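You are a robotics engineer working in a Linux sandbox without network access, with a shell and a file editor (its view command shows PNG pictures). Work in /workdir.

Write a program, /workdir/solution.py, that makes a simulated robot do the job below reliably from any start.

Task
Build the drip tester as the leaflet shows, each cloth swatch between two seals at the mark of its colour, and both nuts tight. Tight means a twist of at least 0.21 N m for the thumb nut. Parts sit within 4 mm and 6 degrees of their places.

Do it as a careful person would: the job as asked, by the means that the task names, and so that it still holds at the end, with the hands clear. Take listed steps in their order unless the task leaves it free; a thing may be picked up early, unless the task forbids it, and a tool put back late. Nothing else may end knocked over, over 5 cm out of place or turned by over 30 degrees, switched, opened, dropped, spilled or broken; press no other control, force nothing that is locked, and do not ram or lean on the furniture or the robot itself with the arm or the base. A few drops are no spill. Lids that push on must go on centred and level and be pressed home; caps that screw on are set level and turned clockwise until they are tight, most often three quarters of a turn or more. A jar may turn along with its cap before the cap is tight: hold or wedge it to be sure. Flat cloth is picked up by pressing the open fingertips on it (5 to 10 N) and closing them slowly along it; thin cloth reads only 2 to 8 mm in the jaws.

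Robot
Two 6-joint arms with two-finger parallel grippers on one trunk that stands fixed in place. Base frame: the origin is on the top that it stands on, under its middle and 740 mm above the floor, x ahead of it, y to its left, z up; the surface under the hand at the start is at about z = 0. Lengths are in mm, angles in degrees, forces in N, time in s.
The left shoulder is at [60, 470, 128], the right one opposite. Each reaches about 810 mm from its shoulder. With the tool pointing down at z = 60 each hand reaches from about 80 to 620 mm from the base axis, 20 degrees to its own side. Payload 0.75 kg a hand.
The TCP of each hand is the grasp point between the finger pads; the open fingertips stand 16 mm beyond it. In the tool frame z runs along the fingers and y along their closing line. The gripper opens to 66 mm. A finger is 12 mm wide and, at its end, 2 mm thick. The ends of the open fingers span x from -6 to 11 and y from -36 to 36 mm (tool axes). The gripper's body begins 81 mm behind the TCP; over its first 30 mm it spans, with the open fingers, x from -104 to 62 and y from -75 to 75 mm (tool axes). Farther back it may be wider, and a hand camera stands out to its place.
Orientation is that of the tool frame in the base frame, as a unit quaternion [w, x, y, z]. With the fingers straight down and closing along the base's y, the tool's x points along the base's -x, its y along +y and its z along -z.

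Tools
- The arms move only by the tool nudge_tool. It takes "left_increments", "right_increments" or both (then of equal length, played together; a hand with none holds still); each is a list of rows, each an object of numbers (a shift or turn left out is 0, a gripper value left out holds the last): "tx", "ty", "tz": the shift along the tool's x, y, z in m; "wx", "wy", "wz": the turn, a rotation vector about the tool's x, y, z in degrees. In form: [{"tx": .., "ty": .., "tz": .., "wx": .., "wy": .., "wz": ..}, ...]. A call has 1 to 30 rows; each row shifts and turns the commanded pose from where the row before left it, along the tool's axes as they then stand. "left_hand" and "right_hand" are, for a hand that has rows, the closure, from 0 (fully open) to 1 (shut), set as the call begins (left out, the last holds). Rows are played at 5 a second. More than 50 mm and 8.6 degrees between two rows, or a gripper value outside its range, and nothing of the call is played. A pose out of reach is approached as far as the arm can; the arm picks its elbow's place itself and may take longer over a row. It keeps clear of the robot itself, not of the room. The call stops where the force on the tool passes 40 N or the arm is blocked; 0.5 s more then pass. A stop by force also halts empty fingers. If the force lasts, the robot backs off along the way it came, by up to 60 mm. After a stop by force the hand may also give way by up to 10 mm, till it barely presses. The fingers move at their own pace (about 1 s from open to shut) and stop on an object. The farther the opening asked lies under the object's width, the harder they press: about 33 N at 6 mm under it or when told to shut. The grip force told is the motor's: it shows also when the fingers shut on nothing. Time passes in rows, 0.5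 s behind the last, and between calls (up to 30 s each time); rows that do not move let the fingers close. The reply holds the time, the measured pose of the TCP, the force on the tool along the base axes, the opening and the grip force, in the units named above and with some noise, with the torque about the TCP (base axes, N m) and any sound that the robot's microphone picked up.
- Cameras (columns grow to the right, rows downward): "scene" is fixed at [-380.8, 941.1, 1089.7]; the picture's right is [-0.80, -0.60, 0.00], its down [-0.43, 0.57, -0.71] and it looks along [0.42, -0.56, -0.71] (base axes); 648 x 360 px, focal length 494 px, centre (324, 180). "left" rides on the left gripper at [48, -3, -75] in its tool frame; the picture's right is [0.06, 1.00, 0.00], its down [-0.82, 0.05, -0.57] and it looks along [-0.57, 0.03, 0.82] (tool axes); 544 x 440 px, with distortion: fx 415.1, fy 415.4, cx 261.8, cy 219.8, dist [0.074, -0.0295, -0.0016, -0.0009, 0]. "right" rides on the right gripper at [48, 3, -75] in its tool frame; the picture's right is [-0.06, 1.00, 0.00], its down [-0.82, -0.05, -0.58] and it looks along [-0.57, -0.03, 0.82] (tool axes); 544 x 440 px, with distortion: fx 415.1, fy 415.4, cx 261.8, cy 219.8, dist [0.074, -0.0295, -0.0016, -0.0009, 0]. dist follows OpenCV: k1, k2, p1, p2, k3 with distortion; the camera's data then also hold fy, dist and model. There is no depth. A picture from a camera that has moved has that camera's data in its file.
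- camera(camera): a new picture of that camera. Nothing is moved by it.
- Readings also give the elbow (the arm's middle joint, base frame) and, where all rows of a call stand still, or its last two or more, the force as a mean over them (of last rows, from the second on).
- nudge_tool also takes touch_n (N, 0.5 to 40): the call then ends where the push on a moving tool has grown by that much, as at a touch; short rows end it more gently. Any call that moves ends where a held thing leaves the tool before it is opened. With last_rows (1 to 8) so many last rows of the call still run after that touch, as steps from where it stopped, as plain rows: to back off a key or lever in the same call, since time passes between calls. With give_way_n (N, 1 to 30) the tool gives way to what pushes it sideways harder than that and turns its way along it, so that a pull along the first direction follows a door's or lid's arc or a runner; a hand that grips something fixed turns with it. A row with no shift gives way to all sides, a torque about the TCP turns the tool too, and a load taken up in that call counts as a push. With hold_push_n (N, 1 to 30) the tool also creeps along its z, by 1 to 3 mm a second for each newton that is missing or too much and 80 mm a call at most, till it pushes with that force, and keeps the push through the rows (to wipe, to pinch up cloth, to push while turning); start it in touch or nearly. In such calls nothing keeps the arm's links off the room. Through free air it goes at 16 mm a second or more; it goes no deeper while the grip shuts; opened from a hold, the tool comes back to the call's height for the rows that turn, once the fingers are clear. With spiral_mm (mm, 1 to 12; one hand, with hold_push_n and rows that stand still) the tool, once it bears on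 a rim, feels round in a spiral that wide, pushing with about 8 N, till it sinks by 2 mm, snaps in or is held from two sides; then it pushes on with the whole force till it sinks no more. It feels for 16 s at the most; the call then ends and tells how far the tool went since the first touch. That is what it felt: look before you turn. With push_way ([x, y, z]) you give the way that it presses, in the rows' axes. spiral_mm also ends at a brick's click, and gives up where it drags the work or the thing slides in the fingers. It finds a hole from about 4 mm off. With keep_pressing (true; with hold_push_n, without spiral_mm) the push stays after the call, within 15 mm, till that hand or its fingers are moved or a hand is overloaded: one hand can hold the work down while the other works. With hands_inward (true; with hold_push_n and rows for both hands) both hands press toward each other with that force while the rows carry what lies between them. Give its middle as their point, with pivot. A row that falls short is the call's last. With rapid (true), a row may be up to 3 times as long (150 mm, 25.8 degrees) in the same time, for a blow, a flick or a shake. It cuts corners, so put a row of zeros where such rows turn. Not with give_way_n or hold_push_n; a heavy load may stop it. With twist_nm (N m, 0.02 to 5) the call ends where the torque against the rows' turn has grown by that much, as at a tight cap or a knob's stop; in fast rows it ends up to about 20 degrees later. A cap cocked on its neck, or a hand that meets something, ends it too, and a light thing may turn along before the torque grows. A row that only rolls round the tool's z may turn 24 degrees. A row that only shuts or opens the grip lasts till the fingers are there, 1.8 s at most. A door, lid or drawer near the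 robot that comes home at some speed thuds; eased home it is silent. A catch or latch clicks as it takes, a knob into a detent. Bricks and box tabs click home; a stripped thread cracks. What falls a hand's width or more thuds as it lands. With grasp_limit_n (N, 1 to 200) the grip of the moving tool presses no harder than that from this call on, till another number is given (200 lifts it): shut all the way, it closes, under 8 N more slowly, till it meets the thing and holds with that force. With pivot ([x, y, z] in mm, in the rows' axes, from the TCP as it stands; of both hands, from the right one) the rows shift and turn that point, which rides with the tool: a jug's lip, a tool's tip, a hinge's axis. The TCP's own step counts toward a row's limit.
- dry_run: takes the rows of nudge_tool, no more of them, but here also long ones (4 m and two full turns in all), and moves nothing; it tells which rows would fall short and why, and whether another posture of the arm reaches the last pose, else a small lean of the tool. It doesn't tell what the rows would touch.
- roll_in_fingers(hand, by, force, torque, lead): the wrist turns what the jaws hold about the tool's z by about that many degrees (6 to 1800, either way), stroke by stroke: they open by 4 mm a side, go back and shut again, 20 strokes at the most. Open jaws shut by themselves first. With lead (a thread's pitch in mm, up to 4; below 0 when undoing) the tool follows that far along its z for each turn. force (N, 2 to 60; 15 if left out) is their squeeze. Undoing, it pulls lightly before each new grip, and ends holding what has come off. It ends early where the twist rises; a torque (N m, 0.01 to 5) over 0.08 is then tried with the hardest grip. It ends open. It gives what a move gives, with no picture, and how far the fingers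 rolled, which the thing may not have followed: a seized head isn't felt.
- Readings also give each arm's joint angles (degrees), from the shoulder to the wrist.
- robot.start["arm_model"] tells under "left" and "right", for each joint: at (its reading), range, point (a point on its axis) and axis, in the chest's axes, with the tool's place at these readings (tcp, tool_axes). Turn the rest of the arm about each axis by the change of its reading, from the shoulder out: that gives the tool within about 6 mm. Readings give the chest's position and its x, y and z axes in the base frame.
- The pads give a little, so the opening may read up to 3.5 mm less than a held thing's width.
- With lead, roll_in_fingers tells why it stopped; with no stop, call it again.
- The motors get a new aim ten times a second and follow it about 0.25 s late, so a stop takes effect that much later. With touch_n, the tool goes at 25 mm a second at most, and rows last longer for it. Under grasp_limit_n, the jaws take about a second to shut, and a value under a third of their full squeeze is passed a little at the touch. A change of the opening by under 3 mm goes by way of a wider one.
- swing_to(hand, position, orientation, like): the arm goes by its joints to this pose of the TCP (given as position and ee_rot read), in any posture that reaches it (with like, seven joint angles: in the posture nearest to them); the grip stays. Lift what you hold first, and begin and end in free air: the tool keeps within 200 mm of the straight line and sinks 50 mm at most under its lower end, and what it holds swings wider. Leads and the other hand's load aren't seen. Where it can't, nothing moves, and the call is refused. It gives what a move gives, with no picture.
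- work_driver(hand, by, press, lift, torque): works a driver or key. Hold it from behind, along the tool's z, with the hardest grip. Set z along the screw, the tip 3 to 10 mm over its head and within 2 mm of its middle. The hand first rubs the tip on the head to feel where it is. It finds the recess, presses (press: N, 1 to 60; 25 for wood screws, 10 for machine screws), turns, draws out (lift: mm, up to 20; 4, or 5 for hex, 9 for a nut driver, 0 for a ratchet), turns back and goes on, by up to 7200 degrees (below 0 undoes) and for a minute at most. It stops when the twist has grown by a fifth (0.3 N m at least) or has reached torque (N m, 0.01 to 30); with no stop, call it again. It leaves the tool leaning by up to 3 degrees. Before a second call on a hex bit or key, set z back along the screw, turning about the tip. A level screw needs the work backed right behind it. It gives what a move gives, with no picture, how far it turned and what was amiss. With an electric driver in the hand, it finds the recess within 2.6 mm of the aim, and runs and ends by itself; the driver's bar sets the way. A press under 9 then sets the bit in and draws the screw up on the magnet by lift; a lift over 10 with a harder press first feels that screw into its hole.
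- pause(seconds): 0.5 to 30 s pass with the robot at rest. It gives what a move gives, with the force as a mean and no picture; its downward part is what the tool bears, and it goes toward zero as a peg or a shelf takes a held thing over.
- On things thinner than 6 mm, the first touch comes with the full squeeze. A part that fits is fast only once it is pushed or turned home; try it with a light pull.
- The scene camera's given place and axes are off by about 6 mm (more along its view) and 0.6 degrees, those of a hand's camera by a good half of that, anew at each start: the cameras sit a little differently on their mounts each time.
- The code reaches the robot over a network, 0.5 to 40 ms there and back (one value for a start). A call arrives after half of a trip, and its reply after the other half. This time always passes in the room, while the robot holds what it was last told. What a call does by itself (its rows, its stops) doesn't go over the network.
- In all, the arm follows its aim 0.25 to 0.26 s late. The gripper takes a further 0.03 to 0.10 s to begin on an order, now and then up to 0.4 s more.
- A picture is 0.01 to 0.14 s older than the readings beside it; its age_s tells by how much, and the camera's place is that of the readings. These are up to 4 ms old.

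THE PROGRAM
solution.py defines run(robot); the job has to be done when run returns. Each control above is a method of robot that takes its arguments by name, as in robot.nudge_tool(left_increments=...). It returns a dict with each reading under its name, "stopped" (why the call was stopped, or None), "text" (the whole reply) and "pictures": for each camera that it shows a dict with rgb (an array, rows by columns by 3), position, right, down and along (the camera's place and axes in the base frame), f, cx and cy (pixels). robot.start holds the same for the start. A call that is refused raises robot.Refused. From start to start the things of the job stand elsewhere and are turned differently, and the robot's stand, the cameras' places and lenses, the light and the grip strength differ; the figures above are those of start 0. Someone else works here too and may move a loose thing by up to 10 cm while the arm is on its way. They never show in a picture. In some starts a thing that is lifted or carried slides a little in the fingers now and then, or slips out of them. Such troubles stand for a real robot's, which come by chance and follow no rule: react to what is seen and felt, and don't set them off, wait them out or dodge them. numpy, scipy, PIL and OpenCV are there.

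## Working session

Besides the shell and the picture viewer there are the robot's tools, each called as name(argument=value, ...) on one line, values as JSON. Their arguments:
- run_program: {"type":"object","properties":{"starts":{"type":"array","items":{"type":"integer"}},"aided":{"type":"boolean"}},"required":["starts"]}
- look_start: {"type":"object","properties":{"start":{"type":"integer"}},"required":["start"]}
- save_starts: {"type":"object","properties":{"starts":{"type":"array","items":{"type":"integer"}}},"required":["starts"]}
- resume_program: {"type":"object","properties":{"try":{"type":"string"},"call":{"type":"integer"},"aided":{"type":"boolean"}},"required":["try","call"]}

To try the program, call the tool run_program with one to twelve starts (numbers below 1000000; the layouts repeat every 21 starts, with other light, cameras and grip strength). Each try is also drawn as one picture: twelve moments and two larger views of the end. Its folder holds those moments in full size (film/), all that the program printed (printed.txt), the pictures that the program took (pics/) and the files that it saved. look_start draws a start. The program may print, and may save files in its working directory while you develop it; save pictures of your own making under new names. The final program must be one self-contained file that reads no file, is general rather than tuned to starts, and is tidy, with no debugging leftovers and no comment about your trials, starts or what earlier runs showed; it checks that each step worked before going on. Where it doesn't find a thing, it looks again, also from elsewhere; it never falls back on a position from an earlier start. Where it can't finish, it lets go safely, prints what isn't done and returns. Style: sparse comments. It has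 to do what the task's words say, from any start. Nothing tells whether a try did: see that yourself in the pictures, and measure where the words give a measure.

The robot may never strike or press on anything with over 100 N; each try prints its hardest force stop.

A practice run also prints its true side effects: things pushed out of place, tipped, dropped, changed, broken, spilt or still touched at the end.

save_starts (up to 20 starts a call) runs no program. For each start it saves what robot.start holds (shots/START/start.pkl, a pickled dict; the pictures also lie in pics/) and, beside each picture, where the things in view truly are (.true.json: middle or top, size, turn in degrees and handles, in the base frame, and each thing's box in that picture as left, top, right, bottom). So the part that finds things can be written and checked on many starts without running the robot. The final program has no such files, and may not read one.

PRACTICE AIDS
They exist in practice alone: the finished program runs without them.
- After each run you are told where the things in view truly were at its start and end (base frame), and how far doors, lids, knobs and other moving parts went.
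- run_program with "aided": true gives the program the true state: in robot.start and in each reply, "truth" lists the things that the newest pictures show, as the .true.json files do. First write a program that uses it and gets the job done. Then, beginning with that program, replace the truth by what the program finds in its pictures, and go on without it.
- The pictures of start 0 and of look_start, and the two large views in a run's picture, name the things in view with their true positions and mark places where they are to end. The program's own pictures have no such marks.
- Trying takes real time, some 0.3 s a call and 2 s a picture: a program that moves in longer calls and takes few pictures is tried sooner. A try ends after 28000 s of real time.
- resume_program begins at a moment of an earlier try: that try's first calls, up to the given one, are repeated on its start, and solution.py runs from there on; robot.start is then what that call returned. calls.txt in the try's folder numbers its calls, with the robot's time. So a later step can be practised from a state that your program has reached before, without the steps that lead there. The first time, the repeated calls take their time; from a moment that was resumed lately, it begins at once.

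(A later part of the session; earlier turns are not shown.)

```bash
cd /workdir; cat src/h_job.py
```

```text
# --------------------------------------------------------------------- job

SURVEY = [(400, 82), (400, 58), (400, 34), (400, 10), (400, -14), (150, -20), (150, 25), (150, 70)]
STROKE, TWIST, THREAD, PITCH = 163.0, 0.26, 8.0, 1.25
DRAG = [1, 1, 0, 0, 0, 0.4]  # how far a stroke on a nut may shift and turn the base
PATIENCE = 20


class Seat:
    """Where a thing belongs on its support, or on the table. It is guided over the last `depth` mm."""

    def __init__(self, kind, under, place, depth=0.0, play=2.0):
        self.kind, self.under, self.place, self.depth, self.play = kind, under, place, depth, play
        self.thing, self.done, self.guides = None, False, ()

    @property
    def support(self):
        return self.under.thing if isinstance(self.under, Seat) else self.under

    @property
    def pose(self):
        pose = self.support.pose @ self.place if self.support else self.place
        if self.guides:
            a, b = (apply(inv(pose) @ seat.thing.pose, seat.kind.height * UP) * [1, 1, 0] for seat in self.guides)
            pose = pose @ frame((a + b) / 2, rot_z(heading(b - a)))
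        return pose

    def holds(self, thing):
        relative = inv(self.pose) @ thing.pose
        return (norm(relative[:2, 3]) < 3.5 and tipping(relative) < 7
                and -5 < relative[2, 3] < 4 + THREAD * (self.kind is NUT))

    def take(self, thing):
        """From now on the thing is believed to sit here; a nut has yet to be screwed down."""
        tipped = tipping(self.place)
        turn = 0.3 * (tipped > 1 or not self.kind.round)
        if not self.support:
            thing.put(None, self.place @ inv(self.kind.resting(tipped)), self.kind.resting(self.kind.rest_near(tipped)),
                      [2, 2, 0, 0, 0, 6 * turn] + ASKEW * (not self.kind.at_rest(self.place)))
        elif self.support.kind is BLOCK:
            thing.put(None, self.pose, frame(), [2, 2, 1, 3, 3, 0])
        elif self.kind is NUT:
            thing.put(self.support, shifted(self.place, THREAD * UP), frame(), [0.4, 0.4, 3, 0.3, 0.3, 0])
        else:
            thing.put(self.support, self.place, frame(), np.array([0.7, 0.7, 0.3, 0.5, 0.5, turn]) * self.play)
        self.thing, self.done, thing.askew, thing.views = thing, self.kind is not NUT, False, []


def quarter_turns(pose):
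    return round(tipping(pose) / 90)


def seats_at(kind, point, quarters):
    """Seats on the table for a thing that stands, lies on its side, or stands on its head.

    A flat thing on its edge is only leant over till it settles on its foot by itself.
    """
    tipped = 90 * quarters or 42 * (not kind.round)
    yaws = [heading(shoulder - point) + flip for shoulder in SHOULDER.values() for flip in (0, 180)] if tipped % 180 else [0]
    return [Seat(kind, None, frame(point * [1, 1, 0], rot_z(yaw)) @ kind.resting(tipped)) for yaw in yaws]


def seats_on(under, kinds, x, z, entry, play):
    return [Seat(kind, under, frame([end * x, 0, z]), entry - z, play) for kind, end in zip(kinds, ENDS)]


def leaflet_steps(base):
    lower = seats_on(base, [LOWER], 0, FLOOR + 50, ROD_TOP, 1.7)
    upper = seats_on(base, [UPPER], 0, FLOOR + 84.5, ROD_TOP, 1.6)
    tubes = seats_on(upper[0], [TUBE] * 2, STATION, 10, 28, 1.3)
    yoke = seats_on(upper[0], [YOKE], 0, 120, 130, 1.0)
    yoke[0].guides = tubes
    return [seats_on(base, [SLEEVE] * 2, ROD, FLOOR, ROD_TOP, 1.3),
            seats_on(base, [CUP] * 2, STATION, FLOOR + 1, FLOOR + 5, 2.0),
            lower,
            seats_on(lower[0], [SEAL] * 2, STATION, 10, 29.7, 0.7),
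            seats_on(lower[0], [BLUE_HOOP, ORANGE_HOOP], STATION, 18, 29.7, 0.7),
            seats_on(lower[0], [SEAL] * 2, STATION, 26, 29.7, 0.7),
            upper,
            seats_on(base, [NUT] * 2, ROD, FLOOR + 95, ROD_TOP, 1.0),
            tubes,
            yoke,
            seats_on(yoke[0], [FUNNEL] * 2, STATION, 1.5, 17, 2.0)]


class Job:
    def __init__(self, robot):
        self.world, self.steps = World(), None
        self.arms = [Arm(robot, self.world.belief, name) for name in SIDE]
        self.working, self.view, self.slipped = None, None, None
        self.shunted, self.baffled = collections.Counter(), False

    # Moving and looking

    def rest_pose(self, arm, radius=300, inward=0, tilt=0):
        azimuth = SIDE[arm.name] * inward
        return tool_pose(SHOULDER[arm.name] * [1, 1, 0] + rot_z(azimuth) @ [radius, 0, 260], azimuth, tilt)

    def look(self, arm, eager=False):
        self.view = arm.picture()
        self.world.see(self.view, eager=eager)

    def travel(self, arm, pose, opening=OPEN):
        if self.working not in (arm, None):
            self.park()
        self.working = arm
        goal = arm.joints_for(pose)
        if goal is None:
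            raise Trouble("out of reach")
        if not arm.aim_known:
            arm.renew_aim()
        arm.follow(route(arm, Room(self.world), goal), **({} if arm.held else arm.closure(opening)))

    def park(self):
        if self.working:
            self.travel(self.working, self.rest_pose(self.working))
        self.working = None
        for arm in self.arms:
            arm.verdicts = {key: text for key, text in arm.verdicts.items() if "other arm" not in text}

    def survey(self):
        views = []
        for arm in self.arms:
            arm.renew_aim()
            arm.follow([inverse(arm.name, self.rest_pose(arm))])
        for arm in self.arms:
            taken = []
            for radius, inward in SURVEY:
                arm.follow([inverse(arm.name, self.rest_pose(arm, radius, inward, -13))])
                taken.append(arm.picture())
            arm.follow([inverse(arm.name, self.rest_pose(arm))])
            self.world.calibrate(arm, taken)
            views += taken
        postures = [arm.q for arm in self.arms]
        self.world.survey(views)
        for arm, q in zip(self.arms, postures):
            arm.q = q

    def examine(self, point, tried, eager=False):
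        """Looks down on a point, from a pose unlike those already tried."""
        ways = []
        for arm, tilt, turn, height in itertools.product(self.arms, (0, -20, 20, 40), (0, -40, 40, -80, 80), (220, 290)):
            rotation = tool_pose(point, heading(point - SHOULDER[arm.name]) + turn, tilt)[:3, :3]
            sight = rotation @ [-0.42, 0, 0.9]
            pose = frame(point + sight * (height - 0.5 * point[2]) / sight[2], rotation)
            cost = strain(arm.joints_for(pose))
            if cost is not None and all(norm(pose[:3, 3] - other[:3, 3]) > 60 for other in tried):
                cost += abs(tilt) / 20 + abs(turn) / 40 + height / 100 + (arm is not self.working) + 4 * bool(arm.held)
                ways.append((cost + 5 * self.world.hiding(apply(pose, MOUNT[arm.name][:3, 3]), point), arm, pose))
        room = Room(self.world)
        for _, arm, pose in sorted(ways, key=lambda way: way[0]):
            if room.admits(arm, pose, 30, arm.width) and arm.allowed(pose):
                tried.append(pose)
                try:
                    self.travel(arm, pose)
                except Trouble:
                    return self.recover()
                return self.look(arm, eager)

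    def search(self, kinds, rounds):
        """Looks round where things of these kinds were last seen, then so many times all over the table."""
        gone = [thing for kind in kinds for thing in self.world.all_of(kind) if thing.lost]
        places = [thing.pose[:3, 3] * [1, 1, 0] for thing in gone]
        points = [place + rot_z(turn) @ [far, 0, 0] for far, turn in
                  [(0, 0), (90, 0), (90, 120), (90, 240), (0, 0), (140, 60), (140, 180), (140, 300)] for place in places]
        grid = [np.array([x, y, 0.0]) for x in (60, 250, 440, 620) for y in range(-600, 601, 200)]
        grid.sort(key=lambda point: min([norm(point - place) for place in places] or [point[1]]))
        tried = []
        for number, point in enumerate([*points, *grid * rounds, None]):
            for thing in self.world.things:
                for _ in range(3):
                    if thing.kind in kinds and thing.doubtful:
                        self.examine(thing.centre, tried)
            if point is None or not set(kinds) & set(self.world.missing()):
                break
            for thing in gone:
                thing.askew = thing.askew or thing.lost and len(tried) > 3 and thing.kind.width > 0
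            self.examine(point, tried, eager=number >= len(points) + len(grid))

    def peek(self, arm, hover, thing, tried):
        """Looks past what the hand holds at the thing under it."""
        room, ways = Room(self.world), []
        for back, aside in itertools.product((0, 60, 120), (-70, 0, 70)):
            pose = shifted(hover, rot_z(heading(hover[:3, 0])) @ [back, aside, 5])
            if (back, aside) not in tried and room.admits(arm, pose, 15, arm.width) and arm.allowed(pose):
                insight = self.world.insight(self.view, arm.joints_for(pose), thing)
                ways.append((np.hypot(back, aside) / 10 - min(insight, 40), back, aside, pose))
        if ways:
            _, back, aside, pose = cheapest(ways)
            tried.append((back, aside))
            self.travel(arm, pose)
            self.look(arm)

    # Handling

    def pick(self, thing, transfer):
        arm, kind, thing.views = transfer.arm, thing.kind, []
        clear = overlap(kind, transfer.relative)

        def target(back):
            return backed(thing.pose @ frame(rotation=rot_z(transfer.turn)) @ inv(transfer.relative), back)

        planned = target(0)
        self.world.failed.append(planned)
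        for move, back in ((lambda pose: self.travel(arm, pose, opening_for(transfer.width)), HOVER), (arm.straight, 8)):
            move(target(clear + back))
            self.look(arm)
            if thing.lost or norm(step_between(planned, target(0)) / np.repeat([18, 12], 3)) > 1:
                raise Trouble(f"the {kind.name} is not where it was")
        arm.straight(target(clear + 2), stride=5)
        arm.settle(target(clear + 2), PAD, [1.8, 1.8, 4, 2, 2, 2])
        arm.straight(target(0), stride=8)
        arm.settle(target(0), PAD, [2, 2, 1.5, 2, 2, 2], tries=2)
        if norm(arm.miss(target(0), PAD)[:3]) > 6:
            raise Trouble(f"the fingers don't get to the {kind.name}")
        relative = inv(arm.pose) @ thing.pose
        arm.jaws(0)
        if not arm.grips(transfer.width):
            if not thing.parent:
                thing.set_loose(lost=True)
            raise Trouble(f"the fingers missed the {kind.name}")
        self.world.failed.pop()
        relative[1, 3] -= apply(relative @ inv(transfer.relative), PAD)[1]
        thing.put(arm, frame(PAD), frame(-PAD) @ relative, np.multiply([1, 0.3, 1, 1, 2, 1], 1 + thing.askew))
        arm.held, arm.span = thing, transfer.width
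        for pose in Room(self.world).way_out(arm):
            arm.straight(pose)

    def place(self, arm, seat):
        thing, kind, support = arm.held, arm.held.kind, seat.support
        turn = seat_turn(arm, Room(self.world), seat)[1]
        if turn is None:
            raise Trouble(f"no way to set the {kind.name} down")
        start, offset, peeks = seat.pose, np.zeros(3), [(0, 0)]

        def target(rise):
            return shifted(seat.pose @ frame(rotation=rot_z(turn)), rise * UP + offset) @ inv(thing.pose) @ arm.pose

        def check():
            if support and (support.root.lost or norm(seat.pose[:3, 3] - start[:3, 3]) > 20):
                raise Trouble(f"the {support.root.kind.name} is not where it was")

        self.travel(arm, target(seat.depth + LIFT))
        self.look(arm)
        check()
        hidden = support and ((support.root.agreement or 0) < 0.7 or self.world.insight(self.view, arm.q, support.root) < 6)
        across = 1.1 if support else 3
        tolerances = [across, across, 4, 1.5, 1.5, 8 if kind.round else across / (kind.high[0] * DEG)]
        entered = max(seat.depth - 8, -3)
        for attempt in range(7):
            if support and (attempt in (2, 5) or hidden and not attempt):
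                arm.straight(target(seat.depth + LIFT))
                self.peek(arm, target(seat.depth + LIFT), support.root, peeks)
                check()
                self.travel(arm, target(seat.depth + LIFT))
            arm.straight(target(seat.depth + 11))
            self.look(arm)
            check()
            offset = rot_z(90 * attempt) @ [max(seat.play, 1.3) * (attempt > 2), 0, 0]
            arm.straight(target(seat.depth + 4), stride=5)
            arm.settle(target(seat.depth + 4), arm.load[1][:3, 3], tolerances)
            log("  homed", arm.miss(target(seat.depth + 4), arm.load[1][:3, 3]).round(2))
            arm.straight(target(entered), stride=4, touching=True)
            log("  rise", apply(inv(seat.pose), thing.pose[:3, 3]), entered)
            if thing.pose[2, 3] - seat.pose[2, 3] < (max(entered + 5, 2.3) if support else 6):
                break
        else:
            self.world.failed.append(target(0))
            arm.straight(target(seat.depth + LIFT))
            raise Trouble(f"the {kind.name} does not go in")
        offset = np.zeros(3)
        if entered > -3 and kind is not NUT:
            arm.straight(target(-3), stride=10, touching=True)
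            log("  deep", apply(inv(seat.pose), thing.pose[:3, 3]))
        self.release(arm, seat)

    def release(self, arm, seat):
        thing, clear = arm.held, overlap(*arm.load)
        arm.relax()
        arm.jaws(arm.span + 6)
        arm.held = None
        seat.take(thing)
        if seat.support and thing.kind is NUT:
            return self.screw_down(arm, seat)
        arm.straight(backed(arm.pose, clear + HOVER))
        if tipping(seat.pose) > 30 and not thing.kind.round:
            thing.set_loose(lost=True)
        self.look(arm)

    def confirm(self, seat):
        """Checks by sight that a thing sits in its seat; if it doesn't, the seat is open again."""
        thing, tried = seat.thing, []
        for looks_left in (2, 1, 0):
            gone = thing.agreement is not None and thing.agreement < 0.3
            if not gone and seat.holds(thing):
                return
            if looks_left:
                self.examine(seat.pose[:3, 3], tried)
        thing.set_loose(lost=gone)
        seat.thing, seat.done = None, False
        raise Trouble(f"the {seat.kind.name} does not sit in its place")

    def screw_down(self, arm, seat):
        """Runs a nut down its rod in long strokes, then turns it slowly till it is tight."""
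        nut, base, opening, ahead = seat.thing, seat.support, opening_for(NUT.width), SIDE[arm.name]

        def over(tips, yaw=None, x=0.0):
            yaw = heading(-arm.pose[:3, 0]) if yaw is None else yaw
            return tool_pose(apply(seat.pose, (16 + tips) * UP), yaw) @ frame([-x, 0, 0])

        def sight():
            before = seat.pose
            self.world.belief.loosen(base.slot, DRAG)
            self.look(arm)
            log("  sight", (seat.pose - before)[:3, 3].round(1), apply(inv(arm.pose), nut.pose[:3, 3]).round(1), apply(inv(seat.pose), nut.pose[:3, 3]).round(1))
            if base.lost or norm((seat.pose - before)[:3, 3]) > 20:
                raise Trouble("the base is not where it was")

        def come_down(yaw, x):
            self.travel(arm, over(28, yaw, x), opening)
            sight()
            for tips, stride in ((17, 12), (4.5, 5)):
                arm.straight(over(tips, yaw, x), stride)
                arm.settle(over(tips, yaw, x), PAD, [1.5, 1.5, 1.5 + tips / 8, 1.5, 1.5, 9])

        def let_go(rise):
            arm.jaws(opening)
            arm.straight(shifted(arm.pose, rise * UP))

        outward = heading(seat.pose[:3, 3] - SHOULDER[arm.name])
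        if norm(arm.miss(over(5.5), PAD)[:3]) > 25:
            come_down(outward, 0)
        arm.jaws(opening)
        for _ in range(14):
            arm.roll(-ahead * STROKE, 23.5, opening)
            sight()
            arm.settle(over(5.5, x=0.5), PAD, [1.8, 1.8, 2.5, 1.5, 1.5, 9])
            seated = arm.roll(ahead * STROKE, 23.5, 0, twist_nm=0.15)
            log("  stroke", seated, arm.q[5], arm.width, apply(inv(arm.pose), seat.pose[:3, 3]))
            if not arm.grips(NUT.width):
                raise Trouble("the fingers missed the nut")
            rise = max(nut.pose[2, 3] - seat.pose[2, 3] - PITCH * STROKE / 180, 0) * (not seated)
            nut.put(base, shifted(seat.place, rise * UP), frame(), [0.4, 0.4, 1 + seated, 0.3, 0.3, 0])
            if seated:
                break
        for twist in np.linspace(TWIST, 0.22, 4):
            let_go(20)
            come_down(outward + 30, 2.5)
            tight = arm.roll(arm.aim[5] + ahead * 60, 3, 0, twist_nm=twist, pivot=[2.5, 0, 0]) and arm.grips(NUT.width)
            log("  tight", tight, twist, arm.q[5], arm.width, apply(inv(arm.pose), seat.pose[:3, 3]))
            if tight:
                break
        let_go(35)
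        self.look(arm)
        if not tight:
            raise Trouble("the nut is not tight")
        seat.done = True

    def push(self, thing):
        """Pushes a thing that can't be gripped out of its corner; tells whether there was a way to."""
        for _, arm, start, shift in sorted(pushes(self.arms, self.world, thing), key=lambda way: way[0]):
            if arm.allowed(start) and arm.allowed(shifted(start, shift)):
                break
        else:
            return False
        self.world.failed.append(start)
        planned = thing.centre
        self.travel(arm, shifted(start, 70 * UP))
        self.look(arm)
        if thing.lost or norm(thing.centre - planned) > 12:
            return True
        start = shifted(start, thing.centre - planned)
        arm.jaws(0)
        arm.straight(shifted(start, 30 * UP))
        arm.settle(shifted(start, 30 * UP), PAD, [2, 2, 2, 2, 2, 2])
        arm.straight(start, stride=6)
        thing.anchor = shifted(thing.anchor, shift)
        thing.set_loose(lost=True)
        self.slipped = thing
        arm.straight(shifted(start, shift), stride=6, touching=True)
        arm.straight(shifted(arm.pose, 40 * UP - 10 * shift / norm(shift)))
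        return True

    def recover(self):
        """Finds out whether the hand still holds its thing, and gets it clear."""
        arm = self.working
        if arm is None:
            return
        if arm.held and not arm.grips(arm.span):
            arm.held.set_loose(lost=True)
            self.slipped, arm.held = arm.held, None
        if not arm.held:
            arm.jaws(arm.width + 10)
        if Room(self.world).clearance(arm, arm.pose, arm.q, arm.width, arm.load) < 15:
            for pose in [backed(arm.pose, 45)] * (not arm.held) + [shifted(arm.pose, 30 * UP), backed(arm.pose, 20)]:
                with contextlib.suppress(Trouble):
                    return arm.straight(pose)

    # Choosing

    def loose(self, kind):
        return [thing for thing in self.world.all_of(kind) if not thing.lost and not thing.parent]

    def spots(self, thing, room, badness, count=5):
        """Free places to set a thing down, the best first."""
        kind, base = thing.kind, self.world.all_of(BASE)[0]
        turned = rot_z(0 if kind.round else heading(base.pose[:3, 0]))
        ranked = []
        for point in sorted((np.array([x, y, 0.0]) for x in range(60, 620, 20) for y in range(-600, 601, 20)), key=badness):
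            place = frame(point, turned)
            gap = room.gap_around(kind, place) if self.world.on_table(apply(place, kind.shape.cloud), 30) else 0
            if gap > 12:
                ranked.append((badness(point) + 3 * max(0, 45 - gap), place))
            if len(ranked) == 20 * count:
                break
        places = []
        for _, place in sorted(ranked, key=lambda pair: pair[0]):
            if len(places) < count and all(norm(place[:3, 3] - other[:3, 3]) > 35 for other in places):
                places.append(place)
        holes = [seat for block in self.loose(BLOCK) for seat in seats_on(block, [FUNNEL] * 2, STATION, 10.5, 26, 2.0)]
        wanted = kind is FUNNEL and (thing.parent or all(norm((seat.pose - thing.pose)[:3, 3]) > 8 for seat in holes))
        holes = [seat for seat in holes if wanted and room.gap_around(kind, seat.pose, above=30) > 5]
        turns = quarter_turns(thing.pose) * bool(kind.rests)
        tipped = [seat for quarters in range(kind.round or not turns, turns + 1) for place in places[:4]
                  for seat in seats_at(kind, place[:3, 3], quarters) if room.gap_around(kind, seat.pose) > 12]
        return holes + [Seat(kind, None, place) for place in places] + tipped

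    def spots_near(self, thing, room, count=5):
        here = thing.pose[:3, 3]
        return self.spots(thing, room, lambda p: abs(norm(p - here) - 130) / 3
                          + abs(min(norm(p - shoulder) for shoulder in SHOULDER.values()) - 400) / 2, count)

    def ways_to(self, thing, seat, room):
        """Moves (cost, thing, transfer, seat) that take a thing to its seat or to a place on the way."""
        kind, tipped = thing.kind, tipping(thing.pose) > 30
        way = functools.partial(best_transfer, self.arms, room, kind)
        transfer = way(thing.pose, seat)
        yield transfer.cost, thing, transfer, seat
        spots = self.spots(thing, room, lambda p: max(norm(p - s) for s in SHOULDER.values()) + max(0, 170 - norm(p)))
        spots += self.spots_near(thing, room) if tipped else []
        for quarters in range(3):
            least = np.inf
            for spot in spots:
                transfer = way(thing.pose, spot) if quarter_turns(spot.pose) == quarters else Transfer()
                if transfer.arm and quarters:
                    onward = 3 + 2 * quarters + min(way(spot.pose, after).cost
                                                    for after in seats_at(kind, spot.pose[:3, 3], quarters - 1)) / 3
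                elif transfer.arm:
                    onward = min(way(spot.pose, seat).cost, 5 if tipped else np.inf) + 3 * (kind is FUNNEL and not spot.support)
                else:
                    continue
                least = min(least, transfer.cost + onward)
                yield 4 + transfer.cost / 2 + onward, thing, transfer, spot
            if least < 16:
                break

    def choose_top(self, thing, seat):
        """Either end of a lying thing with like ends will do for its top; takes the handier one."""
        offsets, costs = [thing.offset, thing.offset @ frame(thing.kind.height * UP, rot_y(180))], []
        for thing.offset in offsets:
            costs.append(cheapest(self.ways_to(thing, seat, Room(self.world, [thing])))[0])
        thing.offset = offsets[np.argmin(costs)]

    def next_move(self, seats):
        """The thing to take, how, and where to: its seat, a place on the way, or out of another's way."""
        base = self.world.all_of(BASE)[0]
        options = [(thing, seat) for seat in seats for thing in self.loose(seat.kind)]
        options = [(thing, seat) for thing, seat in options if shadow_gap(BASE, base.pose, thing.pose[None, :3, 3]) < 10] or options
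        for thing, seat in dict(options).items():
            if thing.kind in REVERSIBLE and tipping(thing.pose) > 60:
                self.choose_top(thing, seat)
        ways = [self.ways_to(thing, seat, Room(self.world, [thing])) for thing, seat in options]
        best = cheapest([next(way) for way in ways])
        if best[0] > 9:
            best = cheapest([best, *itertools.chain(*ways)])
        if best[0] < 16:
            return best[1:]
        hindrances = []
        for (thing, seat), kind in itertools.product(options, KINDS):
            for other in self.loose(kind) if kind.width else ():
                gap = min(shadow_gap(thing.kind, pose, apply(other.pose, kind.shape.cloud)) for pose in (thing.pose, seat.pose))
                if other is not thing and gap < 30 + kind.height / 2 and self.shunted[other] < 2:
                    cost = cheapest(self.ways_to(thing, seat, Room(self.world, [thing, other])))[0]
                    hindrances.append((min(cost, 40) + gap / 20, other))
        for cost, other in sorted(hindrances, key=lambda pair: pair[0]):
            room = Room(self.world, [other])
            for spot in self.spots_near(other, room) if cost + 5 < best[0] else ():
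                transfer = best_transfer(self.arms, room, other.kind, other.pose, spot)
                if transfer.arm:
                    self.shunted[other] += 1
                    return other, transfer, spot
        if best[0] < np.inf:
            return best[1:]
        self.dislodge([other for cost, other in hindrances if cost < 16] + list(dict(options)))
        raise Trouble(f"the {seats[0].kind.name} can't be got at")

    def dislodge(self, things):
        """Takes a better look at things that can't be got at or, if that was done last time, pushes one."""
        self.baffled = not self.baffled
        if self.baffled or not any(self.push(thing) for thing in things):
            tried = []
            for thing in 2 * things:
                self.examine(thing.centre, tried)

    def put_down(self, arm, seats):
        """Takes what a hand holds to one of the seats, or else to a free place."""
        room = Room(self.world)
        own = [seat for seat in seats if seat.kind is arm.held.kind and not seat.thing]
        cost, seat = cheapest([(np.inf, None)] + [(seat_turn(arm, room, seat)[0], seat) for seat in own])
        if cost == np.inf:
            spots = [spot for spot in self.spots_near(arm.held, room, 25) if seats or not spot.support]
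            cost, seat = cheapest([(seat_turn(arm, room, spot)[0] + k / 4, spot) for k, spot in enumerate(spots)])
        self.place(arm, seat)

    def find(self, kind):
        self.search([kind], rounds=0 if self.loose(kind) else 2)
        if not self.loose(kind):
            raise Defeat(f"no {kind.name} is to be found")

    def review(self, step):
        """After a fall, finds what has fallen and checks that it has upset nothing."""
        kind, self.slipped = self.slipped.kind, None
        self.search([kind], rounds=0)
        below = [] if any(seat.thing for seat in step) else self.steps[self.steps.index(step) - 1]
        for seat in below + step:
            if seat.done and seat.kind is not NUT:
                self.examine(seat.pose[:3, 3], [])
                self.confirm(seat)

    def advance(self, step, afresh):
        """Makes one move toward filling the seats of a step."""
        self.find(BASE)
        seats = self.world.seats = [seat for seat in step if not seat.done]
        if self.slipped:
            return self.review(step)
        for arm in self.arms:
            if arm.held:
                return self.put_down(arm, [] if afresh else seats)
        for seat in seats:
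            if seat.thing:
                self.examine(seat.pose[:3, 3], [])
                self.confirm(seat)
                return self.screw_down(min(self.arms, key=lambda arm: norm(seat.pose[:3, 3] - SHOULDER[arm.name])), seat)
        for kind in dict.fromkeys(seat.kind for seat in seats):
            self.find(kind)
        for seat in seats:
            for thing in filter(seat.holds, self.loose(seat.kind)):
                return seat.take(thing)
        thing, transfer, seat = self.next_move(seats)
        self.pick(thing, transfer)
        self.place(transfer.arm, seat)

    def build(self):
        if not self.steps:
            self.survey()
            self.search([kind for kind in KINDS if kind is not BLOCK], rounds=2)
            self.find(BASE)
            self.steps = leaflet_steps(self.loose(BASE)[0])
        moves, troubles = collections.Counter(), collections.defaultdict(list)
        while undone := [number for number, step in enumerate(self.steps) if not all(seat.done for seat in step)]:
            number, step = undone[0], self.steps[undone[0]]
            moves[number] += 1
            if moves[number] > PATIENCE:
                raise Defeat("; ".join(dict.fromkeys(troubles[number])) or "too many moves")
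            try:
                self.advance(step, afresh=len(troubles[number]) % 2 == 0)
                for seat in step:
                    if seat.done and seat.kind is not NUT:
                        self.confirm(seat)
            except MISHAPS as trouble:
                print(f"Trying again: {trouble}.")
                troubles[number].append(str(trouble))
                self.recover()

    def withdraw(self):
        """Sets down whatever is held, and takes the hands out of the way."""
        for _ in range(4):
            try:
                for arm in self.arms:
                    if arm.held:
                        self.put_down(arm, [])
                return self.park()
            except MISHAPS:
                self.recover()
        for arm in self.arms:
            if arm.held:
                lowest = apply(arm.held.pose, arm.held.kind.shape.points)[:, 2].min()
                with contextlib.suppress(Trouble):
                    arm.straight(shifted(arm.pose, -lowest * UP), stride=4, touching=True, touch_n=6)
                arm.jaws(OPEN)
                arm.held = None
                self.recover()


def run(robot):
    job = Job(robot)
    try:
        job.build()
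    except (Defeat, *MISHAPS) as reason:
        undone = [seat.kind.name for step in job.steps or () for seat in step if not seat.done]
        print(f"Not finished: {reason}. Still to be built in: {', '.join(undone) or 'all parts'}.")
    job.withdraw()
```

```bash
cd /workdir; cat src/c_parts.py; cat dev/harness.py
```

```text
# ------------------------------------------------------------------- parts

ENDS = (-1, 1)
OPEN = 65.9
ROD, STATION, FLOOR, ROD_TOP = 106.6, 40.0, 13.4, 127.0


def base_shape():
    shape = Shape().slab((260, 116), 0, FLOOR, GREY, 2, side=MIRROR)
    shape.slab((241.6, 20.5), FLOOR, FLOOR + 0.1, WHITE, y=-44.2)
    for end, colour in zip(ENDS, (BLUE, ORANGE)):
        shape.slab((42.4, 14.4), FLOOR, FLOOR + 0.2, colour, 2, x=end * 48.3, y=-44.3)
        shape.lathe(solid(MIRROR, (4, FLOOR), (4, ROD_TOP - 1), (3, ROD_TOP), (0, ROD_TOP)), end * ROD)
        shape.lathe(pipe(23.6, 22.1, FLOOR, FLOOR + 2.6, GREY), end * STATION)
    return shape


def pair(x, radius):
    return [(end * x, 0, radius) for end in ENDS]


def white_shape():
    shape = Shape().slab((248, 56), 0, 10, WHITE, 4, pair(STATION, 13.3) + pair(ROD, 5.7), side=MIRROR)
    for end in ENDS:
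        shape.lathe(pipe(9.4, 5.7, 10, 34, WHITE), end * ROD)
        shape.lathe(pipe(27, 22.7, 10, 29.7, WHITE), end * STATION, arc=0.7)
    return shape


def teal_shape():
    shape = Shape().slab((248, 56), 0, 10, TEAL, 4, pair(STATION, 11.7) + pair(ROD, 5.6))
    for end in ENDS:
        shape.lathe(pipe(20, 16.3, 10, 28, TEAL), end * STATION)
    return shape


def yoke_shape():
    shape = Shape().slab((122, 42), 10.7, 17, GREY, 4, pair(STATION, 7.9))
    for end in ENDS:
        shape.lathe(pipe(19.3, 16, 0, 10.7, GREY), end * STATION)
    return shape


def hoop_shape(colour):
    return Shape().lathe(solid(colour, (0, 4), (18, 4), (18, 0), (22, 0), (22, 8), (18, 8), (18, 4)))


def funnel_shape():
    return Shape().lathe(solid(YELLOW, (3, 0), (5.5, 0), (5.5, 13.5), (11.4, 13.5), (11.4, 21.5), (26, 48),
                               (26, 56), (23, 56), (23, 48), (4, 17.5), (3, 0)))


def cup_shape():
    return Shape(WHITE).lathe([(0, 0, WHITE), (20, 0, MIRROR)] + solid(WHITE, (20, 36), (17, 36), (17, 3), (0, 3)))


def nut_shape():
    return Shape().lathe(solid(BRASS, (4.7, 0), (8.6, 0), (8.6, 4.5), (15, 4.5), (15, 15.5), (4.7, 15.5), (4.7, 0)))


def sleeve_shape():
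    return Shape(STEEL).lathe([(5, 0, STEEL), (10, 0, MIRROR), (10, 50, STEEL), (5, 50, BORE), (5, 0, BORE)])


def leaflet_shape():
    foot = np.array([[-210, 0, 0], [210, 0, 0], [210, 197, 0], [-210, 197, 0]])
    sheet = foot * [1, 0.02, 0]
    return Shape().prism(foot, foot + UP, WHITE, spacing=8).prism(sheet, sheet + [0, 142, 260], WHITE, spacing=8)


class Kind:
    """What is known of a sort of thing.

    The fingers close over `width` at the height `grip`, tilted by one of `tilts` (best first) when it is
    built in. `rests` are the angles by which it may lie tipped over, a flat thing about its length. `holds` are
    other places (a frame with y along the closing line, and the width there) by which to right it or free it.
    """

    def __init__(self, name, shape, colour, count=1, width=0, grip=0, tilts=(), rests=(), holds=()):
        self.name, self.shape, self.colour, self.count = name, shape, colour, count
        self.width, self.grip, self.tilts, self.rests = width, grip, tilts, rests
        self.round, self.holds = not shape.prisms, [(frame(grip * UP), width), *holds]
        self.low, self.high = shape.points.min(0), shape.points.max(0)
        self.height = self.high[2]
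        self.planes = hull(shape.points)

    def middle(self, tipped):
        """The height of what shows most of its colour when it lies on the table."""
        share = 1 if self.colour == STEEL and not tipped else 0.55
        return apply(self.resting(tipped), share * self.height * UP)[2]

    def rest_near(self, tipped):
        return min((0, *self.rests), key=lambda rest: abs(rest - tipped))

    def at_rest(self, pose):
        return abs(self.rest_near(tipping(pose)) - tipping(pose)) < 10

    def resting(self, tipped):
        """Its pose when it lies on the table, centred over the origin."""
        turned = frame(rotation=rot_y(tipped) @ rot_z(0 if self.round else 90))
        return shifted(turned, -apply(turned, self.height / 2 * UP) * [1, 1, 0]
                       - apply(turned, self.shape.points)[:, 2].min() * UP)


def off_centre(width, grip):
    return [(frame([end * x, 0, grip]), width) for x in (20, 40) for end in ENDS]


def by_ends(radius, height, floor=0):
    return [(frame((floor + height / 2) * UP, rot_x(90 * end)) @ frame(max(0, radius - 10) * UP), height) for end in ENDS]


def by_collars(width):
    return [(frame([end * STATION, 0, 0], rot_z(90)), width) for end in ENDS]


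def ring_kind(name, shape, colour, count):
    return Kind(name, shape, colour, count, 44, 6, (10, 0, 20, -10, 30), (90,), by_ends(22, 8))


BASE = Kind("base", base_shape(), GREY)
LEAFLET = Kind("leaflet", leaflet_shape(), WHITE)
BLOCK = Kind("wooden block", Shape().slab((122, 40), 0, 26, WOOD, 4, pair(STATION, 7.9)), WOOD)
LOWER = Kind("white plate", white_shape(), WHITE, 1, 56, 6, (10, 0, 20, 30, 40), (), off_centre(56, 6))
UPPER = Kind("teal plate", teal_shape(), TEAL, 1, 56, 6, (10, 0, 20, 30, 40), (), off_centre(56, 6))
YOKE = Kind("yoke", yoke_shape(), GREY, 1, 42, 14, (20, 10, 30, 0, 40, 50), (85, 180),
            by_collars(38.6) + by_ends(21, 6.3, 10.7) + off_centre(42, 14))
FUNNEL = Kind("funnel", funnel_shape(), YELLOW, 2, 52, 52, (20, 30, 10, 40, 50), (68, 180), [(frame(16 * UP), 22.8)])
TUBE = Kind("tube", Shape().lathe(pipe(15, 12.5, 0, 120, GLASS)), GLASS, 2, 30, 92, (0, 10, 20, -10, -20, 30, 40), (90,),
            [(frame(z * UP), 30) for z in (60, 110)])
CUP = Kind("cup", cup_shape(), WHITE, 2, 40, 26, (10, 0, 20, 30, -10, 40, -20), (90, 180), by_ends(20, 36))
SEAL = ring_kind("seal", Shape().lathe(pipe(22, 13.5, 0, 8, BLACK)), BLACK, 4)
BLUE_HOOP = ring_kind("blue hoop", hoop_shape(BLUE), BLUE, 1)
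ORANGE_HOOP = ring_kind("orange hoop", hoop_shape(ORANGE), ORANGE, 1)
NUT = Kind("nut", nut_shape(), BRASS, 2, 30, 9, (0,), (90, 180), by_ends(12, 15.5))
SLEEVE = Kind("sleeve", sleeve_shape(), STEEL, 2, 20, 36, (10, 0, 20, 30, -10, 40), (90,), by_ends(10, 50))
REVERSIBLE = (SLEEVE, TUBE)
# One end of these has edges that the other lacks; so large a share of them must show for it to be that end.
TWO_FACED = {CUP: 0.27, NUT: 0.7}
KINDS = (BASE, YOKE, LOWER, UPPER, LEAFLET, BLOCK, FUNNEL, TUBE, CUP, SEAL, BLUE_HOOP, ORANGE_HOOP, NUT, SLEEVE)

# --------------------------------------------------------- the robot's body

ARM_FOOT = Shape().lathe(solid(VAGUE, (105, 0), (105, 15), (75, 15), (65, 100), (50, 180), (0, 180)))
POLE = Shape().lathe(solid(VAGUE, (53, 0), (53, 48), (43, 50), (40, 95), (22, 105), (22, 600), (0, 600)))
FIXTURES = [(ARM_FOOT, frame(shoulder * [1, 1, 0])) for shoulder in SHOULDER.values()] + [(POLE, frame())]
FINGER_OUTLINE = np.array([[17, 19.8, -25], [8.88, 1.67, 16], [8.88, 0.07, 16], [-1.08, 0, 16], [-15.8, 4.07, -25]])
FINGER_ROOT = [[22, 30.7, -50], [-24.6, 6.5, -50], [24, 5, -50], [-20, 70, -50], [15, 70, -50]]
FINGERS = {side: convex(np.vstack([FINGER_OUTLINE[1:4], FINGER_ROOT]) * [1, side, 1], VAGUE) for side in ENDS}
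MOUNT = {hand: frame([48, 3 * s, -74.5], rot_z(3.45 * s) @ rot_y(-35.1) @ rot_z(90)) for hand, s in SIDE.items()}

"""dev wrapper: logging, overlays, checkpoints. config in /workdir/dev/cfg.json"""
import sys,json,os,io,traceback,functools,random
import lib
from lib import *
from rec import Rec
KN={k.name:k for k in KINDS}
import zlib
def thaw(d,z):
    v=object.__new__(View); v.__dict__.update(d); im,v.suits=pickle.loads(zlib.decompress(z)); v.image=im.astype(np.float32); return v
class P(pickle.Pickler):
    def persistent_id(s,o):
        if isinstance(o,Kind): return o.name
        if isinstance(o,Rec): return 'robot'
    def reducer_override(s,o):
        if isinstance(o,View) and isinstance(o.arm,types.SimpleNamespace):
            return (thaw,(dict(o.__dict__,image=None,suits=None),zlib.compress(pickle.dumps((o.image.astype(np.float16),o.suits)),1)))
        if isinstance(o,View):
            d=dict(o.__dict__,image=None,suits=None); return (object.__new__,(View,),d)
        return NotImplemented
class U(pickle.Unpickler):
    robot=None
    def persistent_load(s,i): return s.robot if i=='robot' else KN[i]
def restore(f,robot=None):
    u=U(open(f,'rb')); u.robot=robot; return u.load()
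def run(robot):
    cfg=json.load(open('/workdir/dev/cfg.json')); cv2.setNumThreads(1)
    if cfg.get('groups'):
        import fcntl
        with open('/workdir/tmp/counter','a+') as f:
            fcntl.flock(f,fcntl.LOCK_EX); f.seek(0); k=len(f.read()); f.write('x')
        cfg.update(cfg['groups'][k%len(cfg['groups'])]); print('group',k%len(cfg['groups']),end=' ')
    R=Rec(robot); out=open('trace.txt','w'); t0=time.time(); os.makedirs('ov',exist_ok=True); os.makedirs('ck',exist_ok=True)
    R.deadline=t0+cfg.get('limit',2400)
    if cfg.get('resume'):
        job=restore(cfg['resume'],R); R.n=job._n
        for a in job.arms: a.read(robot.start) if a.name+'_position' in robot.start else 0
    else: job=Job(R)
    def log(*a): print('%4d'%(R.n-1),*a,file=out,flush=True)
    lib.log=log
    lib.print=lambda *a,**k:log('PRINT',*a,traceback.format_exc() if sys.exc_info()[0] not in (Trouble,None) else '')
    def wrap_(cls,name,after=None,before=None):
        f=getattr(cls,name)
        @functools.wraps(f)
        def g(s,*a,**k):
            if before: before(s,*a,**k)
            r=f(s,*a,**k)
            if after: after(r,s,*a,**k)
            return r
        setattr(cls,name,g)
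    def ck(s,*a):
        s._n=R.n; P(open('ck/%04d.pkl'%(R.n-1),'wb')).dump(s)
    def nm(r,s,seats):
        t,tr,seat=r; log('MOVE t=%.0f real=%.0f'%(R.clock,time.time()-t0),t.kind.name,t.pose[:3,3].round(),'tip %.0f'%tipping(t.pose),tr.arm.name,'cost %.1f tilt %.0f turn %d'%(tr.cost,angle_between(tr.relative[:3,2],-UP),tr.turn),'w%.0f'%tr.width*(tr.width!=t.kind.width),'->',seat.support.kind.name if seat.support else 'table',seat.place[:3,3])
        if cfg.get('stop') and seat.support and t.kind.name==cfg['stop']: raise SystemExit
    wrap_(Job,'next_move',nm); wrap_(Job,'advance',None,lambda s,*a,**k:ck(s))
    def seen(r,w,v,*a,**k):
        if not w.surveyed: return
        h=v.arm.held
        log('  look',' '.join('%s:%.2f%s'%(t.kind.name[:4],t.agreement,'?'*t.lost) for t in w.things if t.agreement is not None and (t.parent or t.agreement<.6 or t.kind is BASE or norm(t.pose[:3,3]-v.arm.pose[:3,3])<110)),('held '+str(w.belief.x[h.slot])) if h else '','B',*[b.pose[:2,3].round(1) for b in w.all_of(BASE)])
        cv2.imwrite('ov/%04d.jpg'%(R.n-1),overlay(w,v),[cv2.IMWRITE_JPEG_QUALITY,88])
    def pre(w,v,*a,**k):
        if w.surveyed and (cfg.get('keep') or w.missing()): P(open('ck/see%04d.pkl'%(R.n-1),'wb')).dump((w,v.arm))
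    wrap_(World,'see',seen,pre)
    def ad(r,w,v,kind,*a):
        if r and w.surveyed: log('  FOUND',kind.name,[(t.pose[:3,3].round(),'tip %.0f'%tipping(t.pose),'%.2f'%t.agreement,len(t.views)) for t in w.all_of(kind) if t.agreement is not None and not t.parent and (t.views or kind.count==1)])
    wrap_(World,'adopt',ad)
    def fol(r,a,path,*x,**k):
        if job.steps is None: return
        g=a.pose_at(path[-1]); log('  %s to'%a.name[0],g[:3,3].round(1),'miss',a.miss(g,PAD).round(1),'F',a.force.round())
    wrap_(Arm,'follow',fol)
    wrap_(Arm,'jaws',lambda r,a,w,**k:log('  jaws',w,'->',a.width,a.stopped or ''))
    for n in ('pick','place','release','park','recover','examine','screw_down','put_down','peek','review','push'):
        wrap_(Job,n,None,lambda s,*a,n=n,**k:log(' '+n))
    wrap_(Job,'release',lambda r,s,arm,seat,*a:log('  SEATED',seat.thing and step_between(seat.pose,seat.thing.pose).round(1),seat.thing and seat.thing.agreement))
    ti=Trouble.__init__
    nt=[0]; nd=[0]
    def tinit(s,*a):
        log('TROUBLE',*a); Exception.__init__(s,*a); nt[0]+=1
        if nt[0]>cfg.get('troubles',10)+nd[0]: raise SystemExit
    Trouble.__init__=tinit
    # practice drops: open the jaws during a carry
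    drops=cfg.get('drops',{}); rng=random.Random(str(robot.start.get('left_position'))+str(cfg.get('seed',0))); armed=[0]; had=collections.Counter()
    def picked(r,s,thing,tr):
        n=thing.kind.name; armed[0]=had[n]<cfg.get('each',1) and rng.random()<drops.get(n,drops.get('all',0))
    wrap_(Job,'pick',picked)
    send=Arm.send
    def send2(a,steps,**o):
        if not(armed[0] and a.held and len(steps)>6): return send(a,steps,**o)
        armed[0]=0; nd[0]+=1; had[a.held.kind.name]+=1; k=rng.randint(1,min(len(steps)-2,15)); send(a,steps[:k])
        if a.stopped: return
        send(a,steps[k:k+5],**a.closure(a.span+7)); a.jaws(0); log('DROP',a.held.kind.name,k,len(steps),a.held.pose[:3,3].round()); a.forget_aim(); a.stopped='dropped'
    Arm.send=send2
    def rolled(r,a,*x,**k):
        if k.get('twist_nm')==0.15 and rng.random()<cfg.get('upset',0): nd[0]+=1; raise Trouble('practice upset')
    wrap_(Arm,'roll',rolled)
    try:
        if cfg.get('exec'): exec(open(cfg['exec']).read(),dict(globals(),job=job,robot=R,log=log,t0=t0))
        else:
            try: job.build()
            except (Defeat,Trouble) as e: log('DEFEAT',e); print('defeat',str(e)[:100])
            job.withdraw()
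    except SystemExit: log('exit')
    except Exception:
        log('CRASH',traceback.format_exc()); print(traceback.format_exc()[-300:])
    ck(job); log('END t=%.0f real=%.0f'%(R.clock,time.time()-t0)); print('real %.0f'%(time.time()-t0),'troubles',nt[0],'drops',nd[0],'open',[x.kind.name for st in job.steps or [] for x in st if not x.done][:2])
```

```bash
cd /workdir/dev; export OMP_NUM_THREADS=1 OPENBLAS_NUM_THREADS=1; (timeout 250 python p4.py 26_118 807 yoke 180 > ../tmp/a.txt 2>&1 &) ; timeout 250 python p4.py 26_118 807 yoke 85; sleep 5; cat ../tmp/a.txt
```

```text
0.0
yoke(85)r tilt 90 w6 at [ 0. 11. 14.] c15 -> (42) [ 398. -315.] [9s]
yoke(0)r tilt 10 w42 at [ 0.  0. 14.] c0 -> (0) [160. -40.] [1s]
yoke(0)l tilt 20 w42 at [ 0.  0. 14.] c0 -> teal(0) [299.  52.] [0s]
```

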